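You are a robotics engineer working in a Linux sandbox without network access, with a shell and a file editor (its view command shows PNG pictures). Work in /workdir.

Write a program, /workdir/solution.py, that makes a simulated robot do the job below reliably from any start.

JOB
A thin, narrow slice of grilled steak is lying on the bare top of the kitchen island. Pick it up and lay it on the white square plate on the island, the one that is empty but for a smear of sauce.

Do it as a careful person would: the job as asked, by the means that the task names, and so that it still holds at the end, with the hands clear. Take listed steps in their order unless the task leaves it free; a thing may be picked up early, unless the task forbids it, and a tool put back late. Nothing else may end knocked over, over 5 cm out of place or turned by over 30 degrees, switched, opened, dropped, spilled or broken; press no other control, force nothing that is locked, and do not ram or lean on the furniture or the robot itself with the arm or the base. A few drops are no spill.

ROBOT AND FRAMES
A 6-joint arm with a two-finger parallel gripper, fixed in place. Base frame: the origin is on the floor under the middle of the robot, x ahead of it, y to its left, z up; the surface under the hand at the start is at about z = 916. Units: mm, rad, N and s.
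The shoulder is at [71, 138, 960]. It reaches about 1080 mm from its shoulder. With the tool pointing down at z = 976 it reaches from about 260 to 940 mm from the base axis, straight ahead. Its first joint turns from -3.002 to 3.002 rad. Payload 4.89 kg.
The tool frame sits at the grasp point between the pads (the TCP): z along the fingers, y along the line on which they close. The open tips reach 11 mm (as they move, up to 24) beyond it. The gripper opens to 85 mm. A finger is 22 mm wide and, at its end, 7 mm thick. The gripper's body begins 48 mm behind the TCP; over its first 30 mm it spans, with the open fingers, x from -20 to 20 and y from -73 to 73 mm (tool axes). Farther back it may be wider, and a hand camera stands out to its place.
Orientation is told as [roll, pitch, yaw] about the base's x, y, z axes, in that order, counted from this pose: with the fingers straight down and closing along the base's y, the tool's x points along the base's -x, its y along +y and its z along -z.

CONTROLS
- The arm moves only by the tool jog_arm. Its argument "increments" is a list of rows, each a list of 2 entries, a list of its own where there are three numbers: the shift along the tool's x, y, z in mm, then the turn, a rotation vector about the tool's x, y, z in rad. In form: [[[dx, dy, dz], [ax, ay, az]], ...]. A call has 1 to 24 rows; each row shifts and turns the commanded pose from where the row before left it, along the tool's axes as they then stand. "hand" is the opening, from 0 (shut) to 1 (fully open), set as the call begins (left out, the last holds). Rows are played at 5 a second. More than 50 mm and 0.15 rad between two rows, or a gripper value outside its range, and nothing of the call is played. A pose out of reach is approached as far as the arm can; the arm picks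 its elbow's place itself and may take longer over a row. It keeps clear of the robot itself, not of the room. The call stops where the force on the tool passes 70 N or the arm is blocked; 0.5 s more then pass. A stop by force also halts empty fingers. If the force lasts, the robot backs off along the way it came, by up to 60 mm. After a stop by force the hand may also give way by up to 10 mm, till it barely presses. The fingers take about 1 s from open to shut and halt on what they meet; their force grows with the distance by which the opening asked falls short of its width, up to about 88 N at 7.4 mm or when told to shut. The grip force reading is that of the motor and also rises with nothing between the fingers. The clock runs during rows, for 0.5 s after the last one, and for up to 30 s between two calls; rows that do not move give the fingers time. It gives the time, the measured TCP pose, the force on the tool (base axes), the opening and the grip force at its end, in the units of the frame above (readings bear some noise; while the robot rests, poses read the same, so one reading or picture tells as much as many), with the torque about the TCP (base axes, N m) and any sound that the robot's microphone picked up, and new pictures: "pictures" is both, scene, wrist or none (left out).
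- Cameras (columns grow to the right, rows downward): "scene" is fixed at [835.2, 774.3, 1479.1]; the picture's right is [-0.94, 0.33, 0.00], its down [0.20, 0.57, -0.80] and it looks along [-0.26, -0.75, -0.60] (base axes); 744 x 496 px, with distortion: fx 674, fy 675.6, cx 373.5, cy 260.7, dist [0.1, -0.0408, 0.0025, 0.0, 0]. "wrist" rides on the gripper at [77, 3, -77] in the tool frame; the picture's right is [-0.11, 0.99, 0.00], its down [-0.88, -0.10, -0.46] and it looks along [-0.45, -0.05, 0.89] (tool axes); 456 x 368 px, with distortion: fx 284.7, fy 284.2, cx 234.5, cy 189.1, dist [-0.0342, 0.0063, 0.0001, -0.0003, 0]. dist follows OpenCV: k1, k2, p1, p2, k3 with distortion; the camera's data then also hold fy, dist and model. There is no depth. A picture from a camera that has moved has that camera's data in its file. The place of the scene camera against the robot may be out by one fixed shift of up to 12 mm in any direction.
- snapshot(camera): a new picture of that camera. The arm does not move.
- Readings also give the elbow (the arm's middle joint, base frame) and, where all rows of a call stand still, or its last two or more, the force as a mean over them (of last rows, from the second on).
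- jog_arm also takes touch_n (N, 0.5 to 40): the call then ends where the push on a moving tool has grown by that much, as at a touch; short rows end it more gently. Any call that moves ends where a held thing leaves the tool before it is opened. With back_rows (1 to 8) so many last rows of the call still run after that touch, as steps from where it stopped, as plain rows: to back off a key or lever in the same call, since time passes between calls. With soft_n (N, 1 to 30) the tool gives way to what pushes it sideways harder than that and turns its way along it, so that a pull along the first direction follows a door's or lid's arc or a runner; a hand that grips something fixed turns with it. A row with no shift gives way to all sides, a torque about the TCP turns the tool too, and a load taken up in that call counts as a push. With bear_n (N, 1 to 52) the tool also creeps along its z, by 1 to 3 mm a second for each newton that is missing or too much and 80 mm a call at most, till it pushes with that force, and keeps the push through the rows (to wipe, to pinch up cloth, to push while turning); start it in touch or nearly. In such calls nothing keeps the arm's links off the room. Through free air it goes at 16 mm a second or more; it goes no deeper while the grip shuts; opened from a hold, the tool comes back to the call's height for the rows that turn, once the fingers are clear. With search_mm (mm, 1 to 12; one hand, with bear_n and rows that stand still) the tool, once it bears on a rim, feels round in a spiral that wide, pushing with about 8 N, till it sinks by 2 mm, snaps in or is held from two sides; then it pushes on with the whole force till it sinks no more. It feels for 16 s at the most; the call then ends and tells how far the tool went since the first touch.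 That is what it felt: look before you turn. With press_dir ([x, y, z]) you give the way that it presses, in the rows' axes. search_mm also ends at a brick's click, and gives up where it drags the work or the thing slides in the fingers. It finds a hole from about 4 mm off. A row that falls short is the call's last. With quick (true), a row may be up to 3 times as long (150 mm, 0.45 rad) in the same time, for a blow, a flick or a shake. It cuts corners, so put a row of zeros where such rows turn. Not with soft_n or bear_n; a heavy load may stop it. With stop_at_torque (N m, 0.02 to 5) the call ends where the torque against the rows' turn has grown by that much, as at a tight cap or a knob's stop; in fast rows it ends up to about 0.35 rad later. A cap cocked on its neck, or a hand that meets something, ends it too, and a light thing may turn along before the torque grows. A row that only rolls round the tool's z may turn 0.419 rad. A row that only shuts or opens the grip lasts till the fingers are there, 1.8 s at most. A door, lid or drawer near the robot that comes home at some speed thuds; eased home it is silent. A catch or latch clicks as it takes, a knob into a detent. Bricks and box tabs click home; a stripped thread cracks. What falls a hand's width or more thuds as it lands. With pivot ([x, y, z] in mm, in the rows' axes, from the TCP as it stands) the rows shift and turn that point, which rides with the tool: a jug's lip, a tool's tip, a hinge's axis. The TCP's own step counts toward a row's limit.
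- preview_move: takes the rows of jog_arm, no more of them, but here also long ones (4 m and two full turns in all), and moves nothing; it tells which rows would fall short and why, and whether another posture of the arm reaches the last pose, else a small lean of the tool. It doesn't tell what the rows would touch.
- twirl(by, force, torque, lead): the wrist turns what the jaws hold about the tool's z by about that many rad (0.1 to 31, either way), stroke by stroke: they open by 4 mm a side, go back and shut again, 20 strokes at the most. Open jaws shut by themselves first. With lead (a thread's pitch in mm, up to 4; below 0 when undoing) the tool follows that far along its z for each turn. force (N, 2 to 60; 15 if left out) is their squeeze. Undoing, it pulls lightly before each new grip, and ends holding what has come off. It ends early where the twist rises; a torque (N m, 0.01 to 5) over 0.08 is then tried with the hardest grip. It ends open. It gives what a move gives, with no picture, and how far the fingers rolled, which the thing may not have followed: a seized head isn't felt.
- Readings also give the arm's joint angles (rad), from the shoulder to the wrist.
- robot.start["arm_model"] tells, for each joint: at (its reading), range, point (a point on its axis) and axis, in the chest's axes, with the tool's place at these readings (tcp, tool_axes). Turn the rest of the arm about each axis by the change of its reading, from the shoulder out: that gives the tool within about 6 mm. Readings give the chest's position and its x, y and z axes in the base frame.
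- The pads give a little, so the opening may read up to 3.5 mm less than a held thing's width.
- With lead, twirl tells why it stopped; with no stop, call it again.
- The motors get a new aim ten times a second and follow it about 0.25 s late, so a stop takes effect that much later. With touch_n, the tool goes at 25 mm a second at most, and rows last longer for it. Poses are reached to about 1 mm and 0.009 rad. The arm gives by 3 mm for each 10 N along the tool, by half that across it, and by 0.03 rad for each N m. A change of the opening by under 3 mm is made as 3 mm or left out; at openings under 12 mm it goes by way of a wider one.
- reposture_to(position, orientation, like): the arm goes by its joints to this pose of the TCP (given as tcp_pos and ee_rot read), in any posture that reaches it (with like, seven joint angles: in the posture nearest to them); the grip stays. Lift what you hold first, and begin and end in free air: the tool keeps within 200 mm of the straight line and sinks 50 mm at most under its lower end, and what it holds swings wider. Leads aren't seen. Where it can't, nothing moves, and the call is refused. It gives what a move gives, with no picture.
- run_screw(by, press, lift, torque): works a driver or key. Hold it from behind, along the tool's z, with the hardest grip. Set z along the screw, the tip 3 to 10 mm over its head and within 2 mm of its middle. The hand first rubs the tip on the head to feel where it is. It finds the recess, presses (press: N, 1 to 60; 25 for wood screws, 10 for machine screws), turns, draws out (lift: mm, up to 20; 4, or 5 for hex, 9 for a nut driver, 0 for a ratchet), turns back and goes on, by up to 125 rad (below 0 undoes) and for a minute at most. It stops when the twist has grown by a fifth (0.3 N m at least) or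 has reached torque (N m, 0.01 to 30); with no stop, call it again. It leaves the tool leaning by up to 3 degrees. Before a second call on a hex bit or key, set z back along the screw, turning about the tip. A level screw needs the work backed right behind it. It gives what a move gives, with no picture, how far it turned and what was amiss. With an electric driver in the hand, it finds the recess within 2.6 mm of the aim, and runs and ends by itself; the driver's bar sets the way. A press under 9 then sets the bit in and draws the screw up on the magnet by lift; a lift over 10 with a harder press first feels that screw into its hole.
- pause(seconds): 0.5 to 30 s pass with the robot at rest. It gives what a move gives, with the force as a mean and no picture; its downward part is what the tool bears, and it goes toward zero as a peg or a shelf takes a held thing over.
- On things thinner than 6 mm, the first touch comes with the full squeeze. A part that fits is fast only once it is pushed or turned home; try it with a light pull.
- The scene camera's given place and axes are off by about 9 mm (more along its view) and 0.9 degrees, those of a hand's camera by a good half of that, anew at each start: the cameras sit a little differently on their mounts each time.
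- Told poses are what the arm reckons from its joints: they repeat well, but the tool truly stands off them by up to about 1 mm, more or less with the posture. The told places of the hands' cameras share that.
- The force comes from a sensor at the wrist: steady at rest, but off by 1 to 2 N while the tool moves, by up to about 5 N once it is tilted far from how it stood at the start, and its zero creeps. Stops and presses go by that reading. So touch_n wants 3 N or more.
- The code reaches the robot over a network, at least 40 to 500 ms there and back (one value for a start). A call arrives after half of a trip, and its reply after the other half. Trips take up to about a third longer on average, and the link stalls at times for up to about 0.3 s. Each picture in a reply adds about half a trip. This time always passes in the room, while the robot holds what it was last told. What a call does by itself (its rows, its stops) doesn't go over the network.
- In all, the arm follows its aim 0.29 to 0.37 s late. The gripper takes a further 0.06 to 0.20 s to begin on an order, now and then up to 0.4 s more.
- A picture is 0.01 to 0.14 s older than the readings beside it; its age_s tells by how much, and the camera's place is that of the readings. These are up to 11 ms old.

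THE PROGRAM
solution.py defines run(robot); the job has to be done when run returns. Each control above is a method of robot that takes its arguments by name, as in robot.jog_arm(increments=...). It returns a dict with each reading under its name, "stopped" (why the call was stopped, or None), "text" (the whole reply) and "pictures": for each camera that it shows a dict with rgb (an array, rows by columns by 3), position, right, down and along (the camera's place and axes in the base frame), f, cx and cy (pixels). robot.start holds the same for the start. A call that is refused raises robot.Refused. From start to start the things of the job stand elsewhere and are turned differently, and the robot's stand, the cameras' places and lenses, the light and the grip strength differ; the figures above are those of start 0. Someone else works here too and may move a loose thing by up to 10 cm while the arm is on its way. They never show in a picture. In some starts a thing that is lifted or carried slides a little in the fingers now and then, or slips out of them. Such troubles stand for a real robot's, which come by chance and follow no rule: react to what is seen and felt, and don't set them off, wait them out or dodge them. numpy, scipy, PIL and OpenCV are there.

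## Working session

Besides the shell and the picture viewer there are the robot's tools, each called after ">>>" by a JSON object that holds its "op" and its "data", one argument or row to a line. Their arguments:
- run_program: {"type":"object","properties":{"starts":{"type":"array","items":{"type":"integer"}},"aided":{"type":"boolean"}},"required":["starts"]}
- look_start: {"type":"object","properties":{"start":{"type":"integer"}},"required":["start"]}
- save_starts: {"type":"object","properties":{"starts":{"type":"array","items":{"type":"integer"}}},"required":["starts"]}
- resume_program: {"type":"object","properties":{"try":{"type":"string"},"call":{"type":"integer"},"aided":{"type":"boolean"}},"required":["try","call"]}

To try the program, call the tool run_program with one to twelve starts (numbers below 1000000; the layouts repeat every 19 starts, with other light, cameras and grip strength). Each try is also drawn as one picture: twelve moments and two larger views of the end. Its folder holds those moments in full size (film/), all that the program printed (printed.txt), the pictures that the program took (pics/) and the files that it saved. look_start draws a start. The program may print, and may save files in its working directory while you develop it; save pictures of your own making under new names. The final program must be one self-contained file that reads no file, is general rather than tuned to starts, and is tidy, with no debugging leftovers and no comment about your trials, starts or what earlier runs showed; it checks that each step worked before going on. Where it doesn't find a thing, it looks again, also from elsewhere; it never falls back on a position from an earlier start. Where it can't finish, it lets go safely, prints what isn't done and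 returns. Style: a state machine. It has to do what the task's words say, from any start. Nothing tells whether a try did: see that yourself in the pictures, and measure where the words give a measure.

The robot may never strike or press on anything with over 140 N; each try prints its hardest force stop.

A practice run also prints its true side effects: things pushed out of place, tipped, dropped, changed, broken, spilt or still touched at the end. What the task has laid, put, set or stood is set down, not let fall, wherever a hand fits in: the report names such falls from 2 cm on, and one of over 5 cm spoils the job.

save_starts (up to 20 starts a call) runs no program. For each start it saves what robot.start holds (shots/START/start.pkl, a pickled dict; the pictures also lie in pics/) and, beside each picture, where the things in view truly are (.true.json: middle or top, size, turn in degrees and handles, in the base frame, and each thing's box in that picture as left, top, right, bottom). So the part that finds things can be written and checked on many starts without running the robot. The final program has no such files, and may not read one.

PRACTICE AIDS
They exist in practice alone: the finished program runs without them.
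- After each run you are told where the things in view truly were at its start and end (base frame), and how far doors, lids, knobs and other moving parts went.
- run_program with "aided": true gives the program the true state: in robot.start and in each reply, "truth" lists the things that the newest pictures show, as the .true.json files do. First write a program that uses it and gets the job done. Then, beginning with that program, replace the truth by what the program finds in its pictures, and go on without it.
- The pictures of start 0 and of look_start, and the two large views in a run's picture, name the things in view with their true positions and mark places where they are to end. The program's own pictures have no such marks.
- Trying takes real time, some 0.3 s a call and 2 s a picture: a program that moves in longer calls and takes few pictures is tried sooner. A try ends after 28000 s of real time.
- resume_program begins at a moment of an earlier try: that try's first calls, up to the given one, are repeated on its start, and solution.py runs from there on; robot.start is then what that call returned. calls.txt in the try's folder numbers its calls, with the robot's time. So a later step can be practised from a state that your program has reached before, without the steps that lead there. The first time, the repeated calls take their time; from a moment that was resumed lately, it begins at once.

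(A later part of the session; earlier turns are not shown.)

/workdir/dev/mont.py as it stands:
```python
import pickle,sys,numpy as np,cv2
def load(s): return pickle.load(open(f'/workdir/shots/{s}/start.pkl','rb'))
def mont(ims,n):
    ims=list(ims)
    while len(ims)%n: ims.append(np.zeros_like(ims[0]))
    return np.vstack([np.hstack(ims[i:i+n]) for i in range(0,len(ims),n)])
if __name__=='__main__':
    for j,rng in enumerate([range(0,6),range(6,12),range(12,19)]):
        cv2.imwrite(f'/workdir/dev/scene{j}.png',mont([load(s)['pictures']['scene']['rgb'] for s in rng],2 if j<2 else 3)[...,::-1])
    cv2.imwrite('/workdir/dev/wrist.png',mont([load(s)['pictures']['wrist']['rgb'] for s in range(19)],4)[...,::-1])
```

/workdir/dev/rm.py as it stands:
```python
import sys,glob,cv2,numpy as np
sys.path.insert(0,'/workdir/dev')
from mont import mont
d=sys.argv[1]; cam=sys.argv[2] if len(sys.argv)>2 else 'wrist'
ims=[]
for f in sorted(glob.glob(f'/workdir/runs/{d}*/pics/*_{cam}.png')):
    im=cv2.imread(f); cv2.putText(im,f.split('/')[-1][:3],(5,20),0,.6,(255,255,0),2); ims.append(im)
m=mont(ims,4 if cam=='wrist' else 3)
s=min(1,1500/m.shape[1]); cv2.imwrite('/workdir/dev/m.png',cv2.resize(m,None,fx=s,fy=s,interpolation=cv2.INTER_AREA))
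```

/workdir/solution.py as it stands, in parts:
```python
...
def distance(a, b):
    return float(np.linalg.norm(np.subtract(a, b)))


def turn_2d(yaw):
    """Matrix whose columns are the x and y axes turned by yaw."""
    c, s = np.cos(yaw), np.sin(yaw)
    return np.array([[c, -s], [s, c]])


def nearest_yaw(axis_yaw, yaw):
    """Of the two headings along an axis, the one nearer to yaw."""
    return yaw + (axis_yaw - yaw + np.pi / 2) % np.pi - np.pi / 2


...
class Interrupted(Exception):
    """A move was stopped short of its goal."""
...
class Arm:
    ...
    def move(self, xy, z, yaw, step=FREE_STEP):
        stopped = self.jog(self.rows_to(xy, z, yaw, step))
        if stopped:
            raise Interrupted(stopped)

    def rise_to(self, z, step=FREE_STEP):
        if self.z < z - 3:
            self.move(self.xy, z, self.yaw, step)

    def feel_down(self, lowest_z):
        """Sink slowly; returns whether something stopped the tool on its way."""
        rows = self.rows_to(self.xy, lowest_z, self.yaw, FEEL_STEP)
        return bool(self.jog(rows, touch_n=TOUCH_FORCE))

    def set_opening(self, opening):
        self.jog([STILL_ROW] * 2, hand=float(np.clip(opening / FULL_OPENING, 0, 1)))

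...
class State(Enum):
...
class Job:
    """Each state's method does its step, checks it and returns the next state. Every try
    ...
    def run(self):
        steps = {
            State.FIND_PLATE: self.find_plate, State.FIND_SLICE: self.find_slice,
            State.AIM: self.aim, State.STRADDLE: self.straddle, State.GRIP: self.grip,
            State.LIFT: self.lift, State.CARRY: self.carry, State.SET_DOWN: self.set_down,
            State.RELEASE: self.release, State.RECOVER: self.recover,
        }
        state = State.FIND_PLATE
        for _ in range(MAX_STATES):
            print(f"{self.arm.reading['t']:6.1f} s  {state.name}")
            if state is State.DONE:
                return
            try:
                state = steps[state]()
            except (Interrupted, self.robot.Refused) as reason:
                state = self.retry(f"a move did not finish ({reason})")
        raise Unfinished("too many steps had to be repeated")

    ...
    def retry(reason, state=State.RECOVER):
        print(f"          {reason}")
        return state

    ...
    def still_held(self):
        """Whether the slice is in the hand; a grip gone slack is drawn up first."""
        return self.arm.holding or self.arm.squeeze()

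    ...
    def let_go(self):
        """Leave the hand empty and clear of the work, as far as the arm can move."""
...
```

>>> {"op": "run_program", "data": {
  "starts": [101,202,303,404,505,606,707,808,909,1010,1111,1212]
}}

```text
start 101: the program ran to its end; ended at 50 s after 37 calls; force stops 0; side effects: none; picture: runs/008_start101/film.png
truly, at the start (base frame, mm): small grilled steak middle [564.0, 369.0, 924.0]; square plate middle [755.0, 375.0, 927.0], turned 81.0 degrees; tongs middle [642.0, -116.0, 929.0], turned 15.0 degrees; fork middle [438.0, 112.0, 921.0], turned 107.0 degrees; leaf dish middle [802.0, 106.0, 930.0], turned -43.0 degrees; raw steak middle [896.0, -109.0, 929.0]; bottle cap middle [957.0, 200.0, 1116.0], turned -64.0 degrees; steel meat tray middle [957.0, -106.0, 922.0], turned 2.0 degrees; barbecue sauce bottle middle [957.0, 200.0, 1018.0], turned -64.0 degrees
truly, at the end (base frame, mm): small grilled steak middle [757.0, 373.0, 930.0]; square plate middle [755.0, 375.0, 927.0], turned 81.0 degrees; bottle cap middle [957.0, 200.0, 1116.0], turned -64.0 degrees; fork middle [449.0, 415.0, 921.0], turned 149.0 degrees; barbecue sauce bottle middle [957.0, 200.0, 1018.0], turned -64.0 degrees; leaf dish middle [802.0, 106.0, 930.0], turned -43.0 degrees; fork middle [438.0, 112.0, 921.0], turned 107.0 degrees
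   0.0 s  FIND_PLATE
   9.0 s  FIND_SLICE
  13.8 s  AIM
  16.0 s  STRADDLE
  22.9 s  GRIP
  28.7 s  LIFT
  30.7 s  CARRY
  34.5 s  CARRY
  36.2 s  CARRY
  36.2 s  SET_DOWN
  40.2 s  RELEASE
  45.0 s  FIND_PLATE
  48.5 s  FIND_SLICE
  48.5 s  DONE
Done: the slice lies on the plate and the hand is clear.

start 202: the program ran to its end; ended at 56 s after 34 calls; force stops 0; side effects: none; picture: runs/008_start202/film.png
truly, at the start (base frame, mm): small grilled steak middle [507.0, 361.0, 915.0]; square plate middle [742.0, 396.0, 918.0], turned 99.0 degrees; fork middle [402.0, 102.0, 913.0], turned 94.0 degrees; leaf dish middle [793.0, 113.0, 921.0], turned -6.0 degrees; bottle cap middle [884.0, 224.0, 1107.0], turned -67.0 degrees; tongs middle [563.0, -128.0, 921.0], turned -9.0 degrees; fork middle [372.0, 327.0, 913.0], turned 65.0 degrees; barbecue sauce bottle middle [884.0, 224.0, 1010.0], turned -67.0 degrees; raw steak middle [809.0, -136.0, 921.0]
truly, at the end (base frame, mm): small grilled steak middle [743.0, 396.0, 921.0]; square plate middle [742.0, 396.0, 918.0], turned 99.0 degrees; bottle cap middle [884.0, 224.0, 1107.0], turned -67.0 degrees; barbecue sauce bottle middle [884.0, 224.0, 1010.0], turned -67.0 degrees; fork middle [372.0, 327.0, 913.0], turned 65.0 degrees; leaf dish middle [793.0, 113.0, 921.0], turned -6.0 degrees; cork stopper middle [979.0, 257.0, 921.0], turned -133.0 degrees
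   0.0 s  FIND_PLATE
   8.2 s  FIND_SLICE
  13.4 s  AIM
  16.1 s  STRADDLE
  24.6 s  GRIP
  31.9 s  LIFT
  34.1 s  CARRY
  39.1 s  CARRY
  39.1 s  SET_DOWN
  44.1 s  RELEASE
  49.9 s  FIND_PLATE
  53.3 s  FIND_SLICE
  53.3 s  DONE
Done: the slice lies on the plate and the hand is clear.

start 303: the program ran to its end; ended at 58 s after 33 calls; force stops 0; side effects: none; picture: runs/008_start303/film.png
truly, at the start (base frame, mm): small grilled steak middle [532.0, 284.0, 932.0]; square plate middle [764.0, 287.0, 935.0], turned -175.0 degrees; fork middle [439.0, 267.0, 930.0], turned 139.0 degrees; fork middle [401.0, 56.0, 930.0], turned 51.0 degrees
truly, at the end (base frame, mm): small grilled steak middle [771.0, 284.0, 938.0]; square plate middle [764.0, 287.0, 935.0], turned -175.0 degrees; bottle cap middle [873.0, 123.0, 1124.0], turned -55.0 degrees; barbecue sauce bottle middle [873.0, 123.0, 1027.0], turned -55.0 degrees; fork middle [439.0, 267.0, 930.0], turned 139.0 degrees; leaf dish middle [703.0, 4.0, 938.0], turned -51.0 degrees; cork stopper middle [992.0, 135.0, 938.0], turned -139.0 degrees; fork middle [401.0, 56.0, 930.0], turned 51.0 degrees
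   0.0 s  FIND_PLATE
   7.4 s  FIND_SLICE
  13.5 s  AIM
  16.4 s  STRADDLE
  24.7 s  GRIP
  32.0 s  LIFT
  34.3 s  CARRY
  39.8 s  CARRY
  39.8 s  SET_DOWN
  45.5 s  RELEASE
  51.3 s  FIND_PLATE
  55.2 s  FIND_SLICE
  55.2 s  DONE
Done: the slice lies on the plate and the hand is clear.

start 404: the program ran to its end; ended at 47 s after 34 calls; force stops 0; side effects: none; picture: runs/008_start404/film.png
truly, at the start (base frame, mm): small grilled steak middle [468.0, 392.0, 927.0]; square plate middle [694.0, 423.0, 930.0], turned 90.0 degrees; leaf dish middle [705.0, 108.0, 933.0], turned 14.0 degrees; tongs middle [468.0, -131.0, 932.0], turned 58.0 degrees; raw steak middle [813.0, -75.0, 933.0]; fork middle [345.0, 158.0, 924.0], turned 84.0 degrees; steel meat tray middle [874.0, -71.0, 925.0], turned 4.0 degrees; bottle cap middle [868.0, 317.0, 1119.0], turned -53.0 degrees; raw steak middle [937.0, -66.0, 933.0]; barbecue sauce bottle middle [868.0, 317.0, 1021.0], turned -53.0 degrees
truly, at the end (base frame, mm): small grilled steak middle [700.0, 424.0, 933.0]; square plate middle [694.0, 423.0, 930.0], turned 90.0 degrees; bottle cap middle [868.0, 317.0, 1119.0], turned -53.0 degrees; barbecue sauce bottle middle [868.0, 317.0, 1021.0], turned -53.0 degrees; fork middle [345.0, 386.0, 924.0], turned 79.0 degrees; leaf dish middle [705.0, 108.0, 933.0], turned 14.0 degrees; cork stopper middle [947.0, 331.0, 932.0], turned -128.0 degrees
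   0.0 s  FIND_PLATE
   8.2 s  FIND_SLICE
  12.1 s  AIM
  14.3 s  STRADDLE
  21.2 s  GRIP
  27.1 s  LIFT
  29.0 s  CARRY
  33.6 s  CARRY
  33.6 s  SET_DOWN
  37.7 s  RELEASE
  42.7 s  FIND_PLATE
  45.8 s  FIND_SLICE
  45.8 s  DONE
Done: the slice lies on the plate and the hand is clear.

start 505: the program ran to its end; ended at 47 s after 34 calls; force stops 0; side effects: none; picture: runs/008_start505/film.png
truly, at the start (base frame, mm): small grilled steak middle [555.0, 379.0, 927.0]; square plate middle [714.0, 319.0, 930.0], turned -3.0 degrees; fork middle [441.0, 432.0, 925.0], turned 116.0 degrees; fork middle [427.0, 123.0, 925.0], turned 129.0 degrees
truly, at the end (base frame, mm): small grilled steak middle [718.0, 328.0, 933.0]; square plate middle [714.0, 319.0, 930.0], turned -3.0 degrees; bottle cap middle [892.0, 213.0, 1119.0], turned -37.0 degrees; fork middle [441.0, 432.0, 925.0], turned 116.0 degrees; barbecue sauce bottle middle [892.0, 213.0, 1021.0], turned -37.0 degrees; leaf dish middle [824.0, 117.0, 933.0], turned 21.0 degrees; fork middle [427.0, 123.0, 925.0], turned 129.0 degrees
   0.0 s  FIND_PLATE
   7.7 s  FIND_SLICE
  12.2 s  AIM
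  14.7 s  STRADDLE
  21.5 s  GRIP
  27.4 s  LIFT
  29.4 s  CARRY
  33.0 s  CARRY
  33.0 s  SET_DOWN
  37.5 s  RELEASE
  42.3 s  FIND_PLATE
  45.5 s  FIND_SLICE
  45.5 s  DONE
Done: the slice lies on the plate and the hand is clear.

start 606: the program ran to its end; ended at 54 s after 34 calls; force stops 0; side effects: none; picture: runs/008_start606/film.png
truly, at the start (base frame, mm): small grilled steak middle [523.0, 339.0, 927.0]; square plate middle [733.0, 392.0, 930.0], turned -78.0 degrees; fork middle [392.0, 289.0, 925.0], turned 113.0 degrees; fork middle [387.0, 0.0, 925.0], turned 86.0 degrees; leaf dish middle [771.0, 78.0, 933.0], turned -41.0 degrees; tongs middle [508.0, -179.0, 933.0], turned 18.0 degrees; bottle cap middle [941.0, 130.0, 1119.0], turned 0.0 degrees; barbecue sauce bottle middle [941.0, 130.0, 1022.0], turned 0.0 degrees
truly, at the end (base frame, mm): small grilled steak middle [736.0, 391.0, 933.0]; square plate middle [733.0, 392.0, 930.0], turned -78.0 degrees; fork middle [392.0, 289.0, 925.0], turned 113.0 degrees; bottle cap middle [941.0, 130.0, 1119.0], turned 0.0 degrees; leaf dish middle [771.0, 78.0, 933.0], turned -41.0 degrees; barbecue sauce bottle middle [941.0, 130.0, 1022.0], turned 0.0 degrees; cork stopper middle [998.0, 250.0, 933.0], turned -132.0 degrees
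   0.0 s  FIND_PLATE
   8.9 s  FIND_SLICE
  14.1 s  AIM
  17.5 s  STRADDLE
  24.7 s  GRIP
  31.7 s  LIFT
  33.8 s  CARRY
  38.5 s  CARRY
  38.5 s  SET_DOWN
  42.7 s  RELEASE
  48.3 s  FIND_PLATE
  52.0 s  FIND_SLICE
  52.0 s  DONE
Done: the slice lies on the plate and the hand is clear.

start 707: the program ran to its end; ended at 45 s after 37 calls; force stops 0; side effects: none; picture: runs/008_start707/film.png
truly, at the start (base frame, mm): small grilled steak middle [553.0, 342.0, 922.0]; square plate middle [744.0, 359.0, 925.0], turned -2.0 degrees; fork middle [416.0, 45.0, 919.0], turned 91.0 degrees; fork middle [415.0, 410.0, 919.0], turned 70.0 degrees; tongs middle [514.0, -102.0, 927.0], turned 11.0 degrees; leaf dish middle [759.0, 68.0, 928.0], turned -13.0 degrees
truly, at the end (base frame, mm): small grilled steak middle [756.0, 348.0, 928.0]; square plate middle [744.0, 359.0, 925.0], turned -2.0 degrees; bottle cap middle [907.0, 157.0, 1114.0], turned 6.0 degrees; fork middle [415.0, 410.0, 919.0], turned 70.0 degrees; barbecue sauce bottle middle [907.0, 157.0, 1016.0], turned 6.0 degrees; leaf dish middle [759.0, 68.0, 928.0], turned -13.0 degrees
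   0.0 s  FIND_PLATE
   7.0 s  FIND_SLICE
  10.4 s  AIM
  12.4 s  STRADDLE
  19.2 s  GRIP
  25.1 s  LIFT
  27.1 s  CARRY
  30.7 s  CARRY
  31.9 s  CARRY
  31.9 s  SET_DOWN
  35.6 s  RELEASE
  40.7 s  FIND_PLATE
  43.8 s  FIND_SLICE
  43.8 s  DONE
Done: the slice lies on the plate and the hand is clear.

start 808: the program ran to its end; ended at 44 s after 34 calls; force stops 0; side effects: none; picture: runs/008_start808/film.png
truly, at the start (base frame, mm): small grilled steak middle [529.0, 287.0, 924.0]; square plate middle [726.0, 318.0, 927.0], turned 76.0 degrees; tongs middle [450.0, -156.0, 929.0], turned 28.0 degrees; fork middle [385.0, 3.0, 921.0], turned 79.0 degrees; leaf dish middle [765.0, -52.0, 929.0], turned 21.0 degrees; raw steak middle [787.0, -233.0, 929.0]
truly, at the end (base frame, mm): small grilled steak middle [728.0, 315.0, 930.0]; square plate middle [726.0, 318.0, 927.0], turned 76.0 degrees; fork middle [437.0, 338.0, 921.0], turned 37.0 degrees; bottle cap middle [941.0, 33.0, 1115.0], turned -20.0 degrees
   0.0 s  FIND_PLATE
   7.1 s  FIND_SLICE
  10.8 s  AIM
  12.7 s  STRADDLE
  19.0 s  GRIP
  25.5 s  LIFT
  27.4 s  CARRY
  30.9 s  CARRY
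  30.9 s  SET_DOWN
  34.5 s  RELEASE
  39.8 s  FIND_PLATE
  42.6 s  FIND_SLICE
  42.6 s  DONE
Done: the slice lies on the plate and the hand is clear.

start 909: the program ran to its end; ended at 59 s after 33 calls; force stops 0; side effects: none; picture: runs/008_start909/film.png
truly, at the start (base frame, mm): small grilled steak middle [528.0, 309.0, 921.0]; square plate middle [725.0, 340.0, 924.0], turned -178.0 degrees; fork middle [415.0, 297.0, 918.0], turned 96.0 degrees; fork middle [382.0, 5.0, 918.0], turned 100.0 degrees; leaf dish middle [765.0, 81.0, 927.0], turned -54.0 degrees; bottle cap middle [927.0, 94.0, 1113.0], turned 26.0 degrees
truly, at the end (base frame, mm): small grilled steak middle [726.0, 341.0, 927.0]; square plate middle [725.0, 340.0, 924.0], turned -178.0 degrees; fork middle [415.0, 297.0, 918.0], turned 96.0 degrees; bottle cap middle [927.0, 94.0, 1113.0], turned 26.0 degrees; leaf dish middle [765.0, 81.0, 927.0], turned -54.0 degrees; barbecue sauce bottle middle [927.0, 94.0, 1015.0], turned 26.0 degrees
   0.0 s  FIND_PLATE
   7.1 s  FIND_SLICE
  13.5 s  AIM
  16.4 s  STRADDLE
  25.4 s  GRIP
  33.2 s  LIFT
  35.5 s  CARRY
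  40.6 s  CARRY
  40.6 s  SET_DOWN
  46.3 s  RELEASE
  52.3 s  FIND_PLATE
  56.2 s  FIND_SLICE
  56.2 s  DONE
Done: the slice lies on the plate and the hand is clear.

start 1010: the program ran to its end; ended at 63 s after 35 calls; force stops 0; side effects: none; picture: runs/008_start1010/film.png
truly, at the start (base frame, mm): small grilled steak middle [497.0, 355.0, 916.0]; square plate middle [736.0, 391.0, 919.0], turned -115.0 degrees; fork middle [386.0, 367.0, 914.0], turned 53.0 degrees
truly, at the end (base frame, mm): small grilled steak middle [736.0, 393.0, 922.0]; square plate middle [736.0, 391.0, 919.0], turned -115.0 degrees; fork middle [386.0, 367.0, 914.0], turned 53.0 degrees; leaf dish middle [748.0, 136.0, 922.0], turned -28.0 degrees; barbecue sauce bottle middle [919.0, 186.0, 1010.0], turned -20.0 degrees; cork stopper middle [969.0, 253.0, 921.0], turned -133.0 degrees
   0.0 s  FIND_PLATE
  10.4 s  FIND_SLICE
  17.0 s  AIM
  19.7 s  STRADDLE
  28.5 s  GRIP
  37.2 s  LIFT
  39.5 s  CARRY
  44.9 s  CARRY
  44.9 s  SET_DOWN
  50.3 s  RELEASE
  56.2 s  FIND_PLATE
  59.6 s  FIND_SLICE
  59.6 s  DONE
Done: the slice lies on the plate and the hand is clear.

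start 1111: the program ran to its end; ended at 48 s after 34 calls; force stops 0; side effects: none; picture: runs/008_start1111/film.png
truly, at the start (base frame, mm): small grilled steak middle [590.0, 297.0, 928.0]; square plate middle [768.0, 260.0, 931.0], turned -84.0 degrees; tongs middle [506.0, -170.0, 933.0], turned 3.0 degrees; fork middle [426.0, -38.0, 925.0], turned 106.0 degrees; leaf dish middle [778.0, -26.0, 934.0], turned 48.0 degrees; raw steak middle [851.0, -222.0, 933.0]
truly, at the end (base frame, mm): small grilled steak middle [771.0, 268.0, 934.0]; square plate middle [768.0, 260.0, 931.0], turned -84.0 degrees; fork middle [479.0, 341.0, 925.0], turned 45.0 degrees; barbecue sauce bottle middle [927.0, 83.0, 1022.0], turned 19.0 degrees; leaf dish middle [778.0, -26.0, 934.0], turned 48.0 degrees
   0.0 s  FIND_PLATE
   9.1 s  FIND_SLICE
  13.9 s  AIM
  16.0 s  STRADDLE
  22.8 s  GRIP
  28.3 s  LIFT
  30.3 s  CARRY
  34.2 s  CARRY
  34.2 s  SET_DOWN
  38.4 s  RELEASE
  43.2 s  FIND_PLATE
  46.4 s  FIND_SLICE
  46.4 s  DONE
Done: the slice lies on the plate and the hand is clear.

start 1212: the program ran to its end; ended at 43 s after 33 calls; force stops 0; side effects: none; picture: runs/008_start1212/film.png
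truly, at the start (base frame, mm): small grilled steak middle [513.0, 356.0, 919.0]; square plate middle [685.0, 363.0, 922.0], turned -91.0 degrees; fork middle [410.0, 366.0, 917.0], turned 68.0 degrees; fork middle [416.0, 118.0, 917.0], turned 86.0 degrees
truly, at the end (base frame, mm): small grilled steak middle [690.0, 362.0, 925.0]; square plate middle [685.0, 363.0, 922.0], turned -91.0 degrees; fork middle [410.0, 366.0, 917.0], turned 68.0 degrees; bottle cap middle [891.0, 224.0, 1111.0], turned 14.0 degrees; barbecue sauce bottle middle [891.0, 224.0, 1014.0], turned 14.0 degrees; fork middle [416.0, 118.0, 917.0], turned 86.0 degrees; leaf dish middle [773.0, 50.0, 925.0], turned -35.0 degrees
   0.0 s  FIND_PLATE
   5.7 s  FIND_SLICE
   9.5 s  AIM
  11.5 s  STRADDLE
  18.3 s  GRIP
  24.1 s  LIFT
  26.0 s  CARRY
  29.3 s  CARRY
  29.3 s  SET_DOWN
  33.6 s  RELEASE
  38.4 s  FIND_PLATE
  41.5 s  FIND_SLICE
  41.5 s  DONE
Done: the slice lies on the plate and the hand is clear.
```

```bash
cd /workdir; cp solution.py dev/main.py; cat > dev/harness.py <<'E'


# ======================= TEST HARNESS (development only) =======================
import pickle
LAYOUTS=[(531,301),(487,443),(518,390),(497,355),(553,342),(468,392),(564,369),(511,391),(499,393),(590,297),(529,287),(554,380),(507,360),(457,467),(551,358),(513,356),(528,309),(523,339),(532,284)]
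SCEN=__SCEN__
class Spy:
    def __init__(s,r):
        s.r=r; s.start=r.start; s.Refused=r.Refused; s.T={}; s.log=[]; s.hook=None; s.note(r.start,'start')
    def note(s,d,what):
        tr=d.get('truth') or []; tr=tr if isinstance(tr,list) else tr['things']
        for t in tr:
            if t['name']!='fork' or t['centre'][1]>250: s.T[t['name']]=t
        s.log.append((what,d))
        with open('calls_log.txt','a') as f:
            print(len(s.log)-1,what,d.get('tcp_pos'),d.get('ee_rot',[0,0,0])[2],d.get('contact_force'),d.get('opening'),d.get('finger_force'),(d.get('stopped') or '')[:70],[t['centre'] for t in tr if 'grilled' in t['name']] if d.get('pictures') else '',file=f)
        return d
    def snapshot(s,camera): return s.note(s.r.snapshot(camera=camera),camera)
    def jog_arm(s,**k): return s.note(s.r.jog_arm(**k),'jog')
class Staged(Exception): pass
def run(robot):
    spy=Spy(robot); c=np.array(spy.T['small grilled steak']['centre'][:2])
    lay=int(np.argmin([distance(c,l) for l in LAYOUTS])); kind,*a=SCEN[lay]; print('SCENARIO',lay,kind,a)
    P=spy.T['square plate']; pxy=np.array(P['centre'][:2]); pyaw=(np.radians(P['yaw'])+np.pi/4)%(np.pi/2)-np.pi/4
    job=Job(spy); arm=job.arm
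    def once(name,f):
        orig=getattr(job,name); n=[0]
        def g():
            n[0]+=1
            return f(orig) if n[0]==1 else orig()
        setattr(job,name,g)
    if kind in('put','fork'):
        def f(orig):
            if kind=='put': xy=pxy+turn_2d(pyaw)@a[:2]; yaw=pyaw+np.radians(a[2])
            else:
                F=spy.T['fork']; yaw=nearest_yaw(np.radians(F['yaw']),0); n=turn_2d(yaw)[:,1]; n=n*np.sign(n[0]); xy=F['centre'][:2]+n*a[0]
            arm.move(xy,arm.z,yaw,12); arm.feel_down(job.top_z+job.hang-5); arm.set_opening(58); arm.rise_to(job.top_z+200); arm.set_opening(85); arm.move([450,100],job.top_z+270,0); raise Staged
        once('carry',f)
        try: job.run()
        except Staged: pass
        spy.snapshot('scene'); print('STAGED',spy.T['small grilled steak']['centre'],spy.T['square plate']['centre'],spy.T.get('fork',{}).get('centre'))
        job=Job(spy); job.arm.reading=arm.reading
    elif kind=='drop':
        def f(orig):
            arm.move(pxy+turn_2d(pyaw)@a[:2],arm.z,arm.yaw+np.radians(a[2]),16); w=arm.opening; arm.set_opening(58); arm.set_opening(w)
            if a[3]: raise Interrupted('staged slip')
            return State.CARRY if job.still_held() else job.retry('staged silent slip')
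        once('carry',f)
    elif kind=='plate':
        def f(orig):
            r=orig(); job.plate=job.plate._replace(xy=job.plate.xy+a[1:]); job.plate_in_scene=job.plate_in_scene._replace(xy=job.plate_in_scene.xy+a[1:]); return r
        once(a[0],f)
    elif kind=='slice':
        def f(orig):
            r=orig(); d=np.array(a[1:]); job.piece=job.piece._replace(xy=job.piece.xy+d,outline=job.piece.outline+d)
            if job.grasp: job.grasp=job.grasp._replace(xy=job.grasp.xy+d)
            return r
        once(a[0],f)
    elif kind=='blind':
        snap=spy.snapshot
        def blind(camera):
            d=snap(camera)
            if camera=='scene': d['pictures']['scene']['rgb']=d['pictures']['scene']['rgb']*0+30
            return d
        spy.snapshot=blind
    try: job.run(); print('DONE')
    except Unfinished as e: job.let_go(); print('NOT DONE',e)
    finally: pickle.dump(spy.log,open('log.pkl','wb'))
E
cat > dev/mk.sh <<'E'
#!/bin/bash
cd /workdir
python - "$1" <<'P'
import sys
s=open('dev/main.py').read().replace('''print(f"{self.arm.reading['t']:6.1f} s  {state.name}")''','print(state.name,end=" ")').replace('print(f"          {reason}")','print(f"<{reason}>")')
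open('solution.py','w').write(s+open('dev/harness.py').read().replace('__SCEN__',sys.argv[1]))
P
E
chmod +x dev/mk.sh; dev/mk.sh "{0:('drop',-106,10,0,1),1:('drop',-130,0,0,0),2:('drop',-80,20,0,1),3:('put',-145,-20,88),4:('fork',48),5:('put',-210,-60,-50),7:('plate','lift',-30,-80),8:('slice','aim',0,-40),9:('slice','find_slice',-20,-90),10:('blind',),12:('drop',-100,-10,70,1),14:('slice','aim',-30,-80)}"; python dev/rm.py 008_start707
```

```text
(no output)
```

>>> {"op": "run_program", "data": {
  "starts": [0,1,2,3,4,5,7,8,9,10,12,14],
  "aided": true
}}

```text
start 0: the program ran to its end; ended at 80 s after 57 calls; force stops 0; side effects: none; picture: runs/009_start0/film.png
truly, at the start (base frame, mm): small grilled steak middle [531.0, 301.0, 925.0]; square plate middle [712.0, 255.0, 928.0], turned 0.0 degrees; fork middle [400.0, -1.0, 923.0], turned 101.0 degrees; fork middle [388.0, 338.0, 923.0], turned 91.0 degrees; leaf dish middle [731.0, 18.0, 931.0], turned 59.0 degrees; tongs middle [470.0, -219.0, 931.0], turned -55.0 degrees
truly, at the end (base frame, mm): small grilled steak middle [709.0, 251.0, 931.0]; square plate middle [712.0, 255.0, 928.0], turned 0.0 degrees; bottle cap middle [926.0, 157.0, 1117.0], turned -59.0 degrees; leaf dish middle [731.0, 18.0, 931.0], turned 59.0 degrees; barbecue sauce bottle middle [926.0, 157.0, 1020.0], turned -59.0 degrees; fork middle [388.0, 338.0, 923.0], turned 91.0 degrees; fork middle [400.0, -1.0, 923.0], turned 101.0 degrees
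SCENARIO 0 drop [-106, 10, 0, 1]
FIND_PLATE FIND_SLICE AIM STRADDLE GRIP LIFT CARRY <a move did not finish (staged slip)>
RECOVER RELEASE FIND_PLATE FIND_SLICE AIM STRADDLE GRIP LIFT CARRY CARRY SET_DOWN RELEASE FIND_PLATE FIND_SLICE DONE DONE

start 1: the program ran to its end; ended at 84 s after 64 calls; force stops 0; side effects: none; picture: runs/009_start1/film.png
truly, at the start (base frame, mm): small grilled steak middle [487.0, 443.0, 926.0]; square plate middle [685.0, 453.0, 929.0], turned 92.0 degrees; tongs middle [497.0, -46.0, 931.0], turned -35.0 degrees; fork middle [370.0, 194.0, 923.0], turned 117.0 degrees; leaf dish middle [773.0, 138.0, 932.0], turned -38.0 degrees; bottle cap middle [859.0, 301.0, 1118.0], turned 38.0 degrees; raw steak middle [817.0, -36.0, 931.0]
truly, at the end (base frame, mm): small grilled steak middle [687.0, 452.0, 932.0]; square plate middle [684.0, 453.0, 929.0], turned 92.0 degrees; fork middle [394.0, 475.0, 923.0], turned 93.0 degrees; barbecue sauce bottle middle [859.0, 301.0, 1020.0], turned 38.0 degrees; fork middle [370.0, 194.0, 923.0], turned 117.0 degrees; leaf dish middle [773.0, 138.0, 932.0], turned -38.0 degrees; cork stopper middle [964.0, 367.0, 931.0], turned -130.0 degrees
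SCENARIO 1 drop [-130, 0, 0, 0]
FIND_PLATE FIND_SLICE AIM STRADDLE GRIP LIFT CARRY <staged silent slip>
RECOVER RELEASE FIND_PLATE FIND_SLICE AIM STRADDLE GRIP LIFT CARRY CARRY SET_DOWN RELEASE FIND_PLATE FIND_SLICE DONE DONE

start 2: the program ran to its end; ended at 76 s after 57 calls; force stops 0; side effects: none; picture: runs/009_start2/film.png
truly, at the start (base frame, mm): small grilled steak middle [518.0, 390.0, 916.0]; square plate middle [713.0, 341.0, 919.0], turned 90.0 degrees; fork middle [432.0, 399.0, 913.0], turned 83.0 degrees; fork middle [417.0, 110.0, 913.0], turned 113.0 degrees
truly, at the end (base frame, mm): small grilled steak middle [712.0, 337.0, 922.0]; square plate middle [714.0, 342.0, 919.0], turned 90.0 degrees; fork middle [432.0, 399.0, 913.0], turned 83.0 degrees; barbecue sauce bottle middle [916.0, 200.0, 1010.0], turned -45.0 degrees; leaf dish middle [809.0, 126.0, 922.0], turned 56.0 degrees; fork middle [417.0, 110.0, 913.0], turned 113.0 degrees; cork stopper middle [991.0, 293.0, 921.0], turned -133.0 degrees
SCENARIO 2 drop [-80, 20, 0, 1]
FIND_PLATE FIND_SLICE AIM STRADDLE GRIP LIFT CARRY <a move did not finish (staged slip)>
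RECOVER RELEASE FIND_PLATE FIND_SLICE AIM STRADDLE GRIP LIFT CARRY CARRY SET_DOWN RELEASE FIND_PLATE FIND_SLICE DONE DONE

start 3: the program ran to its end; ended at 474 s after 308 calls; force stops 0; side effects: none; picture: runs/009_start3/film.png
truly, at the start (base frame, mm): small grilled steak middle [497.0, 355.0, 916.0]; square plate middle [736.0, 391.0, 919.0], turned -115.0 degrees; tongs middle [505.0, -187.0, 921.0], turned -49.0 degrees; fork middle [361.0, 26.0, 914.0], turned 62.0 degrees; leaf dish middle [748.0, 136.0, 922.0], turned -28.0 degrees; raw steak middle [800.0, -140.0, 921.0]; bottle cap middle [919.0, 186.0, 1108.0], turned -20.0 degrees; steel meat tray middle [861.0, -141.0, 913.0], turned -1.0 degrees
truly, at the end (base frame, mm): small grilled steak middle [604.0, 450.0, 916.0]; square plate middle [748.0, 387.0, 919.0], turned -113.0 degrees; fork middle [386.0, 367.0, 914.0], turned 53.0 degrees; bottle cap middle [919.0, 186.0, 1108.0], turned -20.0 degrees; leaf dish middle [748.0, 136.0, 922.0], turned -28.0 degrees
SCENARIO 3 put [-145, -20, 88]
FIND_PLATE FIND_SLICE AIM STRADDLE GRIP LIFT CARRY STAGED [604.0, 450.0, 916.0] [739.0, 389.0, 919.0] [386.0, 367.0, 914.0]
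FIND_PLATE FIND_SLICE <a second look from right above it>
FIND_SLICE AIM STRADDLE <the slice does not lie between the fingers as planned>
RECOVER RELEASE FIND_PLATE FIND_SLICE AIM <the slice does not show under the hand>
FIND_SLICE AIM <the slice does not show under the hand>
FIND_SLICE AIM STRADDLE <the slice does not lie between the fingers as planned>
RECOVER RELEASE FIND_PLATE FIND_SLICE AIM <the slice does not show under the hand>
FIND_SLICE AIM <the slice does not show under the hand>
FIND_SLICE AIM <the slice does not show under the hand>
FIND_SLICE AIM <the slice does not show under the hand>
FIND_SLICE AIM <the slice does not show under the hand>
FIND_SLICE AIM STRADDLE GRIP <the fingers shut on nothing>
RECOVER RELEASE FIND_PLATE FIND_SLICE AIM <the slice does not show under the hand>
FIND_SLICE AIM <the slice does not show under the hand>
FIND_SLICE AIM STRADDLE GRIP <the fingers shut on nothing>
RECOVER RELEASE FIND_PLATE FIND_SLICE AIM <the slice does not show under the hand>
FIND_SLICE AIM STRADDLE GRIP <the fingers shut on nothing>
RECOVER RELEASE FIND_PLATE FIND_SLICE AIM STRADDLE GRIP <the fingers shut on nothing>
RECOVER RELEASE FIND_PLATE FIND_SLICE AIM STRADDLE GRIP <the fingers shut on nothing>
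RECOVER RELEASE FIND_PLATE FIND_SLICE AIM STRADDLE GRIP <the fingers shut on nothing>
RECOVER RELEASE FIND_PLATE FIND_SLICE AIM STRADDLE NOT DONE the slice could not be taken and carried

start 4: the program ran to its end; ended at 130 s after 75 calls; force stops 0; side effects: none; picture: runs/009_start4/film.png
truly, at the start (base frame, mm): small grilled steak middle [553.0, 342.0, 922.0]; square plate middle [744.0, 360.0, 925.0], turned -2.0 degrees; tongs middle [514.0, -102.0, 927.0], turned 11.0 degrees; fork middle [416.0, 46.0, 919.0], turned 91.0 degrees; raw steak middle [809.0, -180.0, 927.0]; leaf dish middle [759.0, 68.0, 928.0], turned -13.0 degrees; steel meat tray middle [870.0, -187.0, 919.0], turned -7.0 degrees; raw steak middle [933.0, -193.0, 927.0]
truly, at the end (base frame, mm): small grilled steak middle [739.0, 365.0, 928.0]; square plate middle [744.0, 360.0, 925.0], turned -2.0 degrees; fork middle [412.0, 411.0, 919.0], turned 70.0 degrees; barbecue sauce bottle middle [907.0, 157.0, 1016.0], turned 6.0 degrees; leaf dish middle [759.0, 68.0, 928.0], turned -13.0 degrees
SCENARIO 4 fork [48]
FIND_PLATE FIND_SLICE AIM STRADDLE GRIP LIFT CARRY STAGED [463.0, 403.0, 922.0] [744.0, 360.0, 925.0] [415.0, 410.0, 919.0]
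FIND_PLATE FIND_SLICE <a second look from right above it>
FIND_SLICE AIM STRADDLE GRIP LIFT CARRY CARRY SET_DOWN RELEASE FIND_PLATE FIND_SLICE DONE DONE

start 5: the program ran to its end; ended at 98 s after 61 calls; force stops 0; side effects: none; picture: runs/009_start5/film.png
truly, at the start (base frame, mm): small grilled steak middle [468.0, 392.0, 927.0]; square plate middle [694.0, 423.0, 930.0], turned 90.0 degrees; fork middle [345.0, 386.0, 924.0], turned 79.0 degrees; fork middle [345.0, 158.0, 924.0], turned 84.0 degrees
truly, at the end (base frame, mm): small grilled steak middle [691.0, 427.0, 933.0]; square plate middle [694.0, 423.0, 930.0], turned 90.0 degrees; bottle cap middle [868.0, 317.0, 1119.0], turned -53.0 degrees; barbecue sauce bottle middle [868.0, 317.0, 1021.0], turned -53.0 degrees; fork middle [345.0, 386.0, 924.0], turned 79.0 degrees; leaf dish middle [705.0, 108.0, 933.0], turned 14.0 degrees; cork stopper middle [947.0, 331.0, 932.0], turned -128.0 degrees
SCENARIO 5 put [-210, -60, -50]
FIND_PLATE FIND_SLICE AIM STRADDLE GRIP LIFT CARRY STAGED [485.0, 362.0, 927.0] [694.0, 423.0, 930.0] [345.0, 386.0, 924.0]
FIND_PLATE FIND_SLICE AIM STRADDLE GRIP LIFT CARRY CARRY SET_DOWN RELEASE FIND_PLATE FIND_SLICE DONE DONE

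start 7: the program ran to its end; ended at 52 s after 35 calls; force stops 0; side effects: none; picture: runs/009_start7/film.png
truly, at the start (base frame, mm): small grilled steak middle [511.0, 391.0, 918.0]; square plate middle [728.0, 417.0, 921.0], turned -175.0 degrees; tongs middle [585.0, -109.0, 923.0], turned 50.0 degrees; raw steak middle [819.0, -101.0, 923.0]; fork middle [407.0, 135.0, 915.0], turned 96.0 degrees; leaf dish middle [777.0, 81.0, 924.0], turned 63.0 degrees; steel meat tray middle [881.0, -102.0, 915.0], turned -1.0 degrees
truly, at the end (base frame, mm): small grilled steak middle [728.0, 416.0, 924.0]; square plate middle [728.0, 417.0, 921.0], turned -175.0 degrees; bottle cap middle [878.0, 265.0, 1110.0], turned -2.0 degrees; barbecue sauce bottle middle [878.0, 265.0, 1012.0], turned -2.0 degrees; fork middle [407.0, 135.0, 915.0], turned 96.0 degrees; cork stopper middle [984.0, 294.0, 923.0], turned -133.0 degrees; leaf dish middle [777.0, 81.0, 924.0], turned 63.0 degrees
SCENARIO 7 plate ['lift', -30, -80]
FIND_PLATE FIND_SLICE AIM STRADDLE GRIP LIFT CARRY           the plate has moved
CARRY SET_DOWN RELEASE FIND_PLATE FIND_SLICE DONE DONE

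start 8: the program ran to its end; ended at 67 s after 47 calls; force stops 0; side effects: none; picture: runs/009_start8/film.png
truly, at the start (base frame, mm): small grilled steak middle [499.0, 393.0, 930.0]; square plate middle [690.0, 431.0, 933.0], turned 109.0 degrees; tongs middle [595.0, -72.0, 935.0], turned 30.0 degrees; raw steak middle [848.0, -71.0, 935.0]; fork middle [403.0, 145.0, 927.0], turned 75.0 degrees; leaf dish middle [792.0, 102.0, 935.0], turned 38.0 degrees
truly, at the end (base frame, mm): small grilled steak middle [694.0, 431.0, 936.0]; square plate middle [690.0, 431.0, 933.0], turned 109.0 degrees; bottle cap middle [897.0, 246.0, 1121.0], turned 29.0 degrees; fork middle [390.0, 348.0, 927.0], turned 79.0 degrees; barbecue sauce bottle middle [897.0, 246.0, 1024.0], turned 29.0 degrees; fork middle [403.0, 145.0, 927.0], turned 75.0 degrees
SCENARIO 8 slice ['aim', 0, -40]
FIND_PLATE FIND_SLICE AIM STRADDLE <the fingers were stopped too high>
RECOVER RELEASE FIND_PLATE FIND_SLICE AIM STRADDLE GRIP LIFT CARRY CARRY SET_DOWN RELEASE FIND_PLATE FIND_SLICE DONE DONE

start 9: the program ran to its end; ended at 59 s after 42 calls; force stops 0; side effects: none; picture: runs/009_start9/film.png
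truly, at the start (base frame, mm): small grilled steak middle [590.0, 297.0, 928.0]; square plate middle [768.0, 260.0, 931.0], turned -84.0 degrees; fork middle [479.0, 341.0, 925.0], turned 45.0 degrees; fork middle [426.0, -38.0, 925.0], turned 106.0 degrees; tongs middle [506.0, -170.0, 933.0], turned 3.0 degrees
truly, at the end (base frame, mm): small grilled steak middle [774.0, 260.0, 934.0]; square plate middle [768.0, 260.0, 931.0], turned -84.0 degrees; fork middle [479.0, 341.0, 925.0], turned 45.0 degrees; barbecue sauce bottle middle [927.0, 83.0, 1022.0], turned 19.0 degrees; leaf dish middle [778.0, -26.0, 934.0], turned 48.0 degrees; cork stopper middle [1052.0, 156.0, 933.0], turned -138.0 degrees
SCENARIO 9 slice ['find_slice', -20, -90]
FIND_PLATE FIND_SLICE AIM <the slice does not show under the hand>
FIND_SLICE <a second look from right above it>
FIND_SLICE AIM STRADDLE GRIP LIFT CARRY CARRY SET_DOWN RELEASE FIND_PLATE FIND_SLICE DONE DONE

start 10: the program ran to its end; ended at 88 s after 55 calls; force stops 0; side effects: none; picture: runs/009_start10/film.png
truly, at the start (base frame, mm): small grilled steak middle [529.0, 287.0, 924.0]; square plate middle [726.0, 318.0, 927.0], turned 76.0 degrees; fork middle [437.0, 338.0, 921.0], turned 37.0 degrees; fork middle [385.0, 3.0, 921.0], turned 79.0 degrees; tongs middle [450.0, -156.0, 929.0], turned 28.0 degrees
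truly, at the end (base frame, mm): small grilled steak middle [728.0, 324.0, 930.0]; square plate middle [726.0, 318.0, 927.0], turned 76.0 degrees; fork middle [437.0, 338.0, 921.0], turned 37.0 degrees; bottle cap middle [941.0, 33.0, 1115.0], turned -20.0 degrees
SCENARIO 10 blind []
FIND_PLATE <a second look from right above it>
FIND_PLATE FIND_SLICE <a second look from right above it>
FIND_SLICE AIM STRADDLE GRIP LIFT CARRY CARRY SET_DOWN RELEASE FIND_PLATE FIND_SLICE DONE DONE

start 12: the program ran to its end; ended at 85 s after 57 calls; force stops 0; side effects: none; picture: runs/009_start12/film.png
truly, at the start (base frame, mm): small grilled steak middle [507.0, 360.0, 915.0]; square plate middle [742.0, 396.0, 918.0], turned 99.0 degrees; fork middle [372.0, 327.0, 913.0], turned 65.0 degrees; fork middle [402.0, 102.0, 913.0], turned 94.0 degrees
truly, at the end (base frame, mm): small grilled steak middle [738.0, 403.0, 921.0]; square plate middle [749.0, 396.0, 918.0], turned 99.0 degrees; bottle cap middle [884.0, 224.0, 1107.0], turned -67.0 degrees; barbecue sauce bottle middle [884.0, 224.0, 1010.0], turned -67.0 degrees; fork middle [372.0, 327.0, 913.0], turned 65.0 degrees; leaf dish middle [793.0, 112.0, 921.0], turned -6.0 degrees; cork stopper middle [979.0, 257.0, 921.0], turned -133.0 degrees
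SCENARIO 12 drop [-100, -10, 70, 1]
FIND_PLATE FIND_SLICE AIM STRADDLE GRIP LIFT CARRY <a move did not finish (staged slip)>
RECOVER RELEASE FIND_PLATE FIND_SLICE AIM STRADDLE GRIP LIFT CARRY CARRY SET_DOWN RELEASE FIND_PLATE FIND_SLICE DONE DONE

start 14: the program ran to its end; ended at 71 s after 51 calls; force stops 0; side effects: none; picture: runs/009_start14/film.png
truly, at the start (base frame, mm): small grilled steak middle [551.0, 358.0, 930.0]; square plate middle [735.0, 397.0, 933.0], turned -163.0 degrees; fork middle [445.0, 387.0, 928.0], turned 66.0 degrees; fork middle [446.0, 71.0, 928.0], turned 147.0 degrees; leaf dish middle [801.0, 144.0, 936.0], turned -8.0 degrees; tongs middle [562.0, -81.0, 936.0], turned 54.0 degrees; bottle cap middle [933.0, 223.0, 1122.0], turned -61.0 degrees
truly, at the end (base frame, mm): small grilled steak middle [736.0, 398.0, 936.0]; square plate middle [735.0, 397.0, 933.0], turned -163.0 degrees; fork middle [445.0, 387.0, 928.0], turned 66.0 degrees; bottle cap middle [933.0, 223.0, 1122.0], turned -61.0 degrees; barbecue sauce bottle middle [933.0, 223.0, 1025.0], turned -61.0 degrees; leaf dish middle [801.0, 144.0, 936.0], turned -8.0 degrees
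SCENARIO 14 slice ['aim', -30, -80]
FIND_PLATE FIND_SLICE AIM STRADDLE <the slice does not lie between the fingers as planned>
RECOVER RELEASE FIND_PLATE FIND_SLICE <a second look from right above it>
FIND_SLICE AIM STRADDLE GRIP LIFT CARRY CARRY SET_DOWN RELEASE FIND_PLATE FIND_SLICE DONE DONE
```

```bash
cd /workdir; cp dev/main.py solution.py
```

```text
(no output)
```

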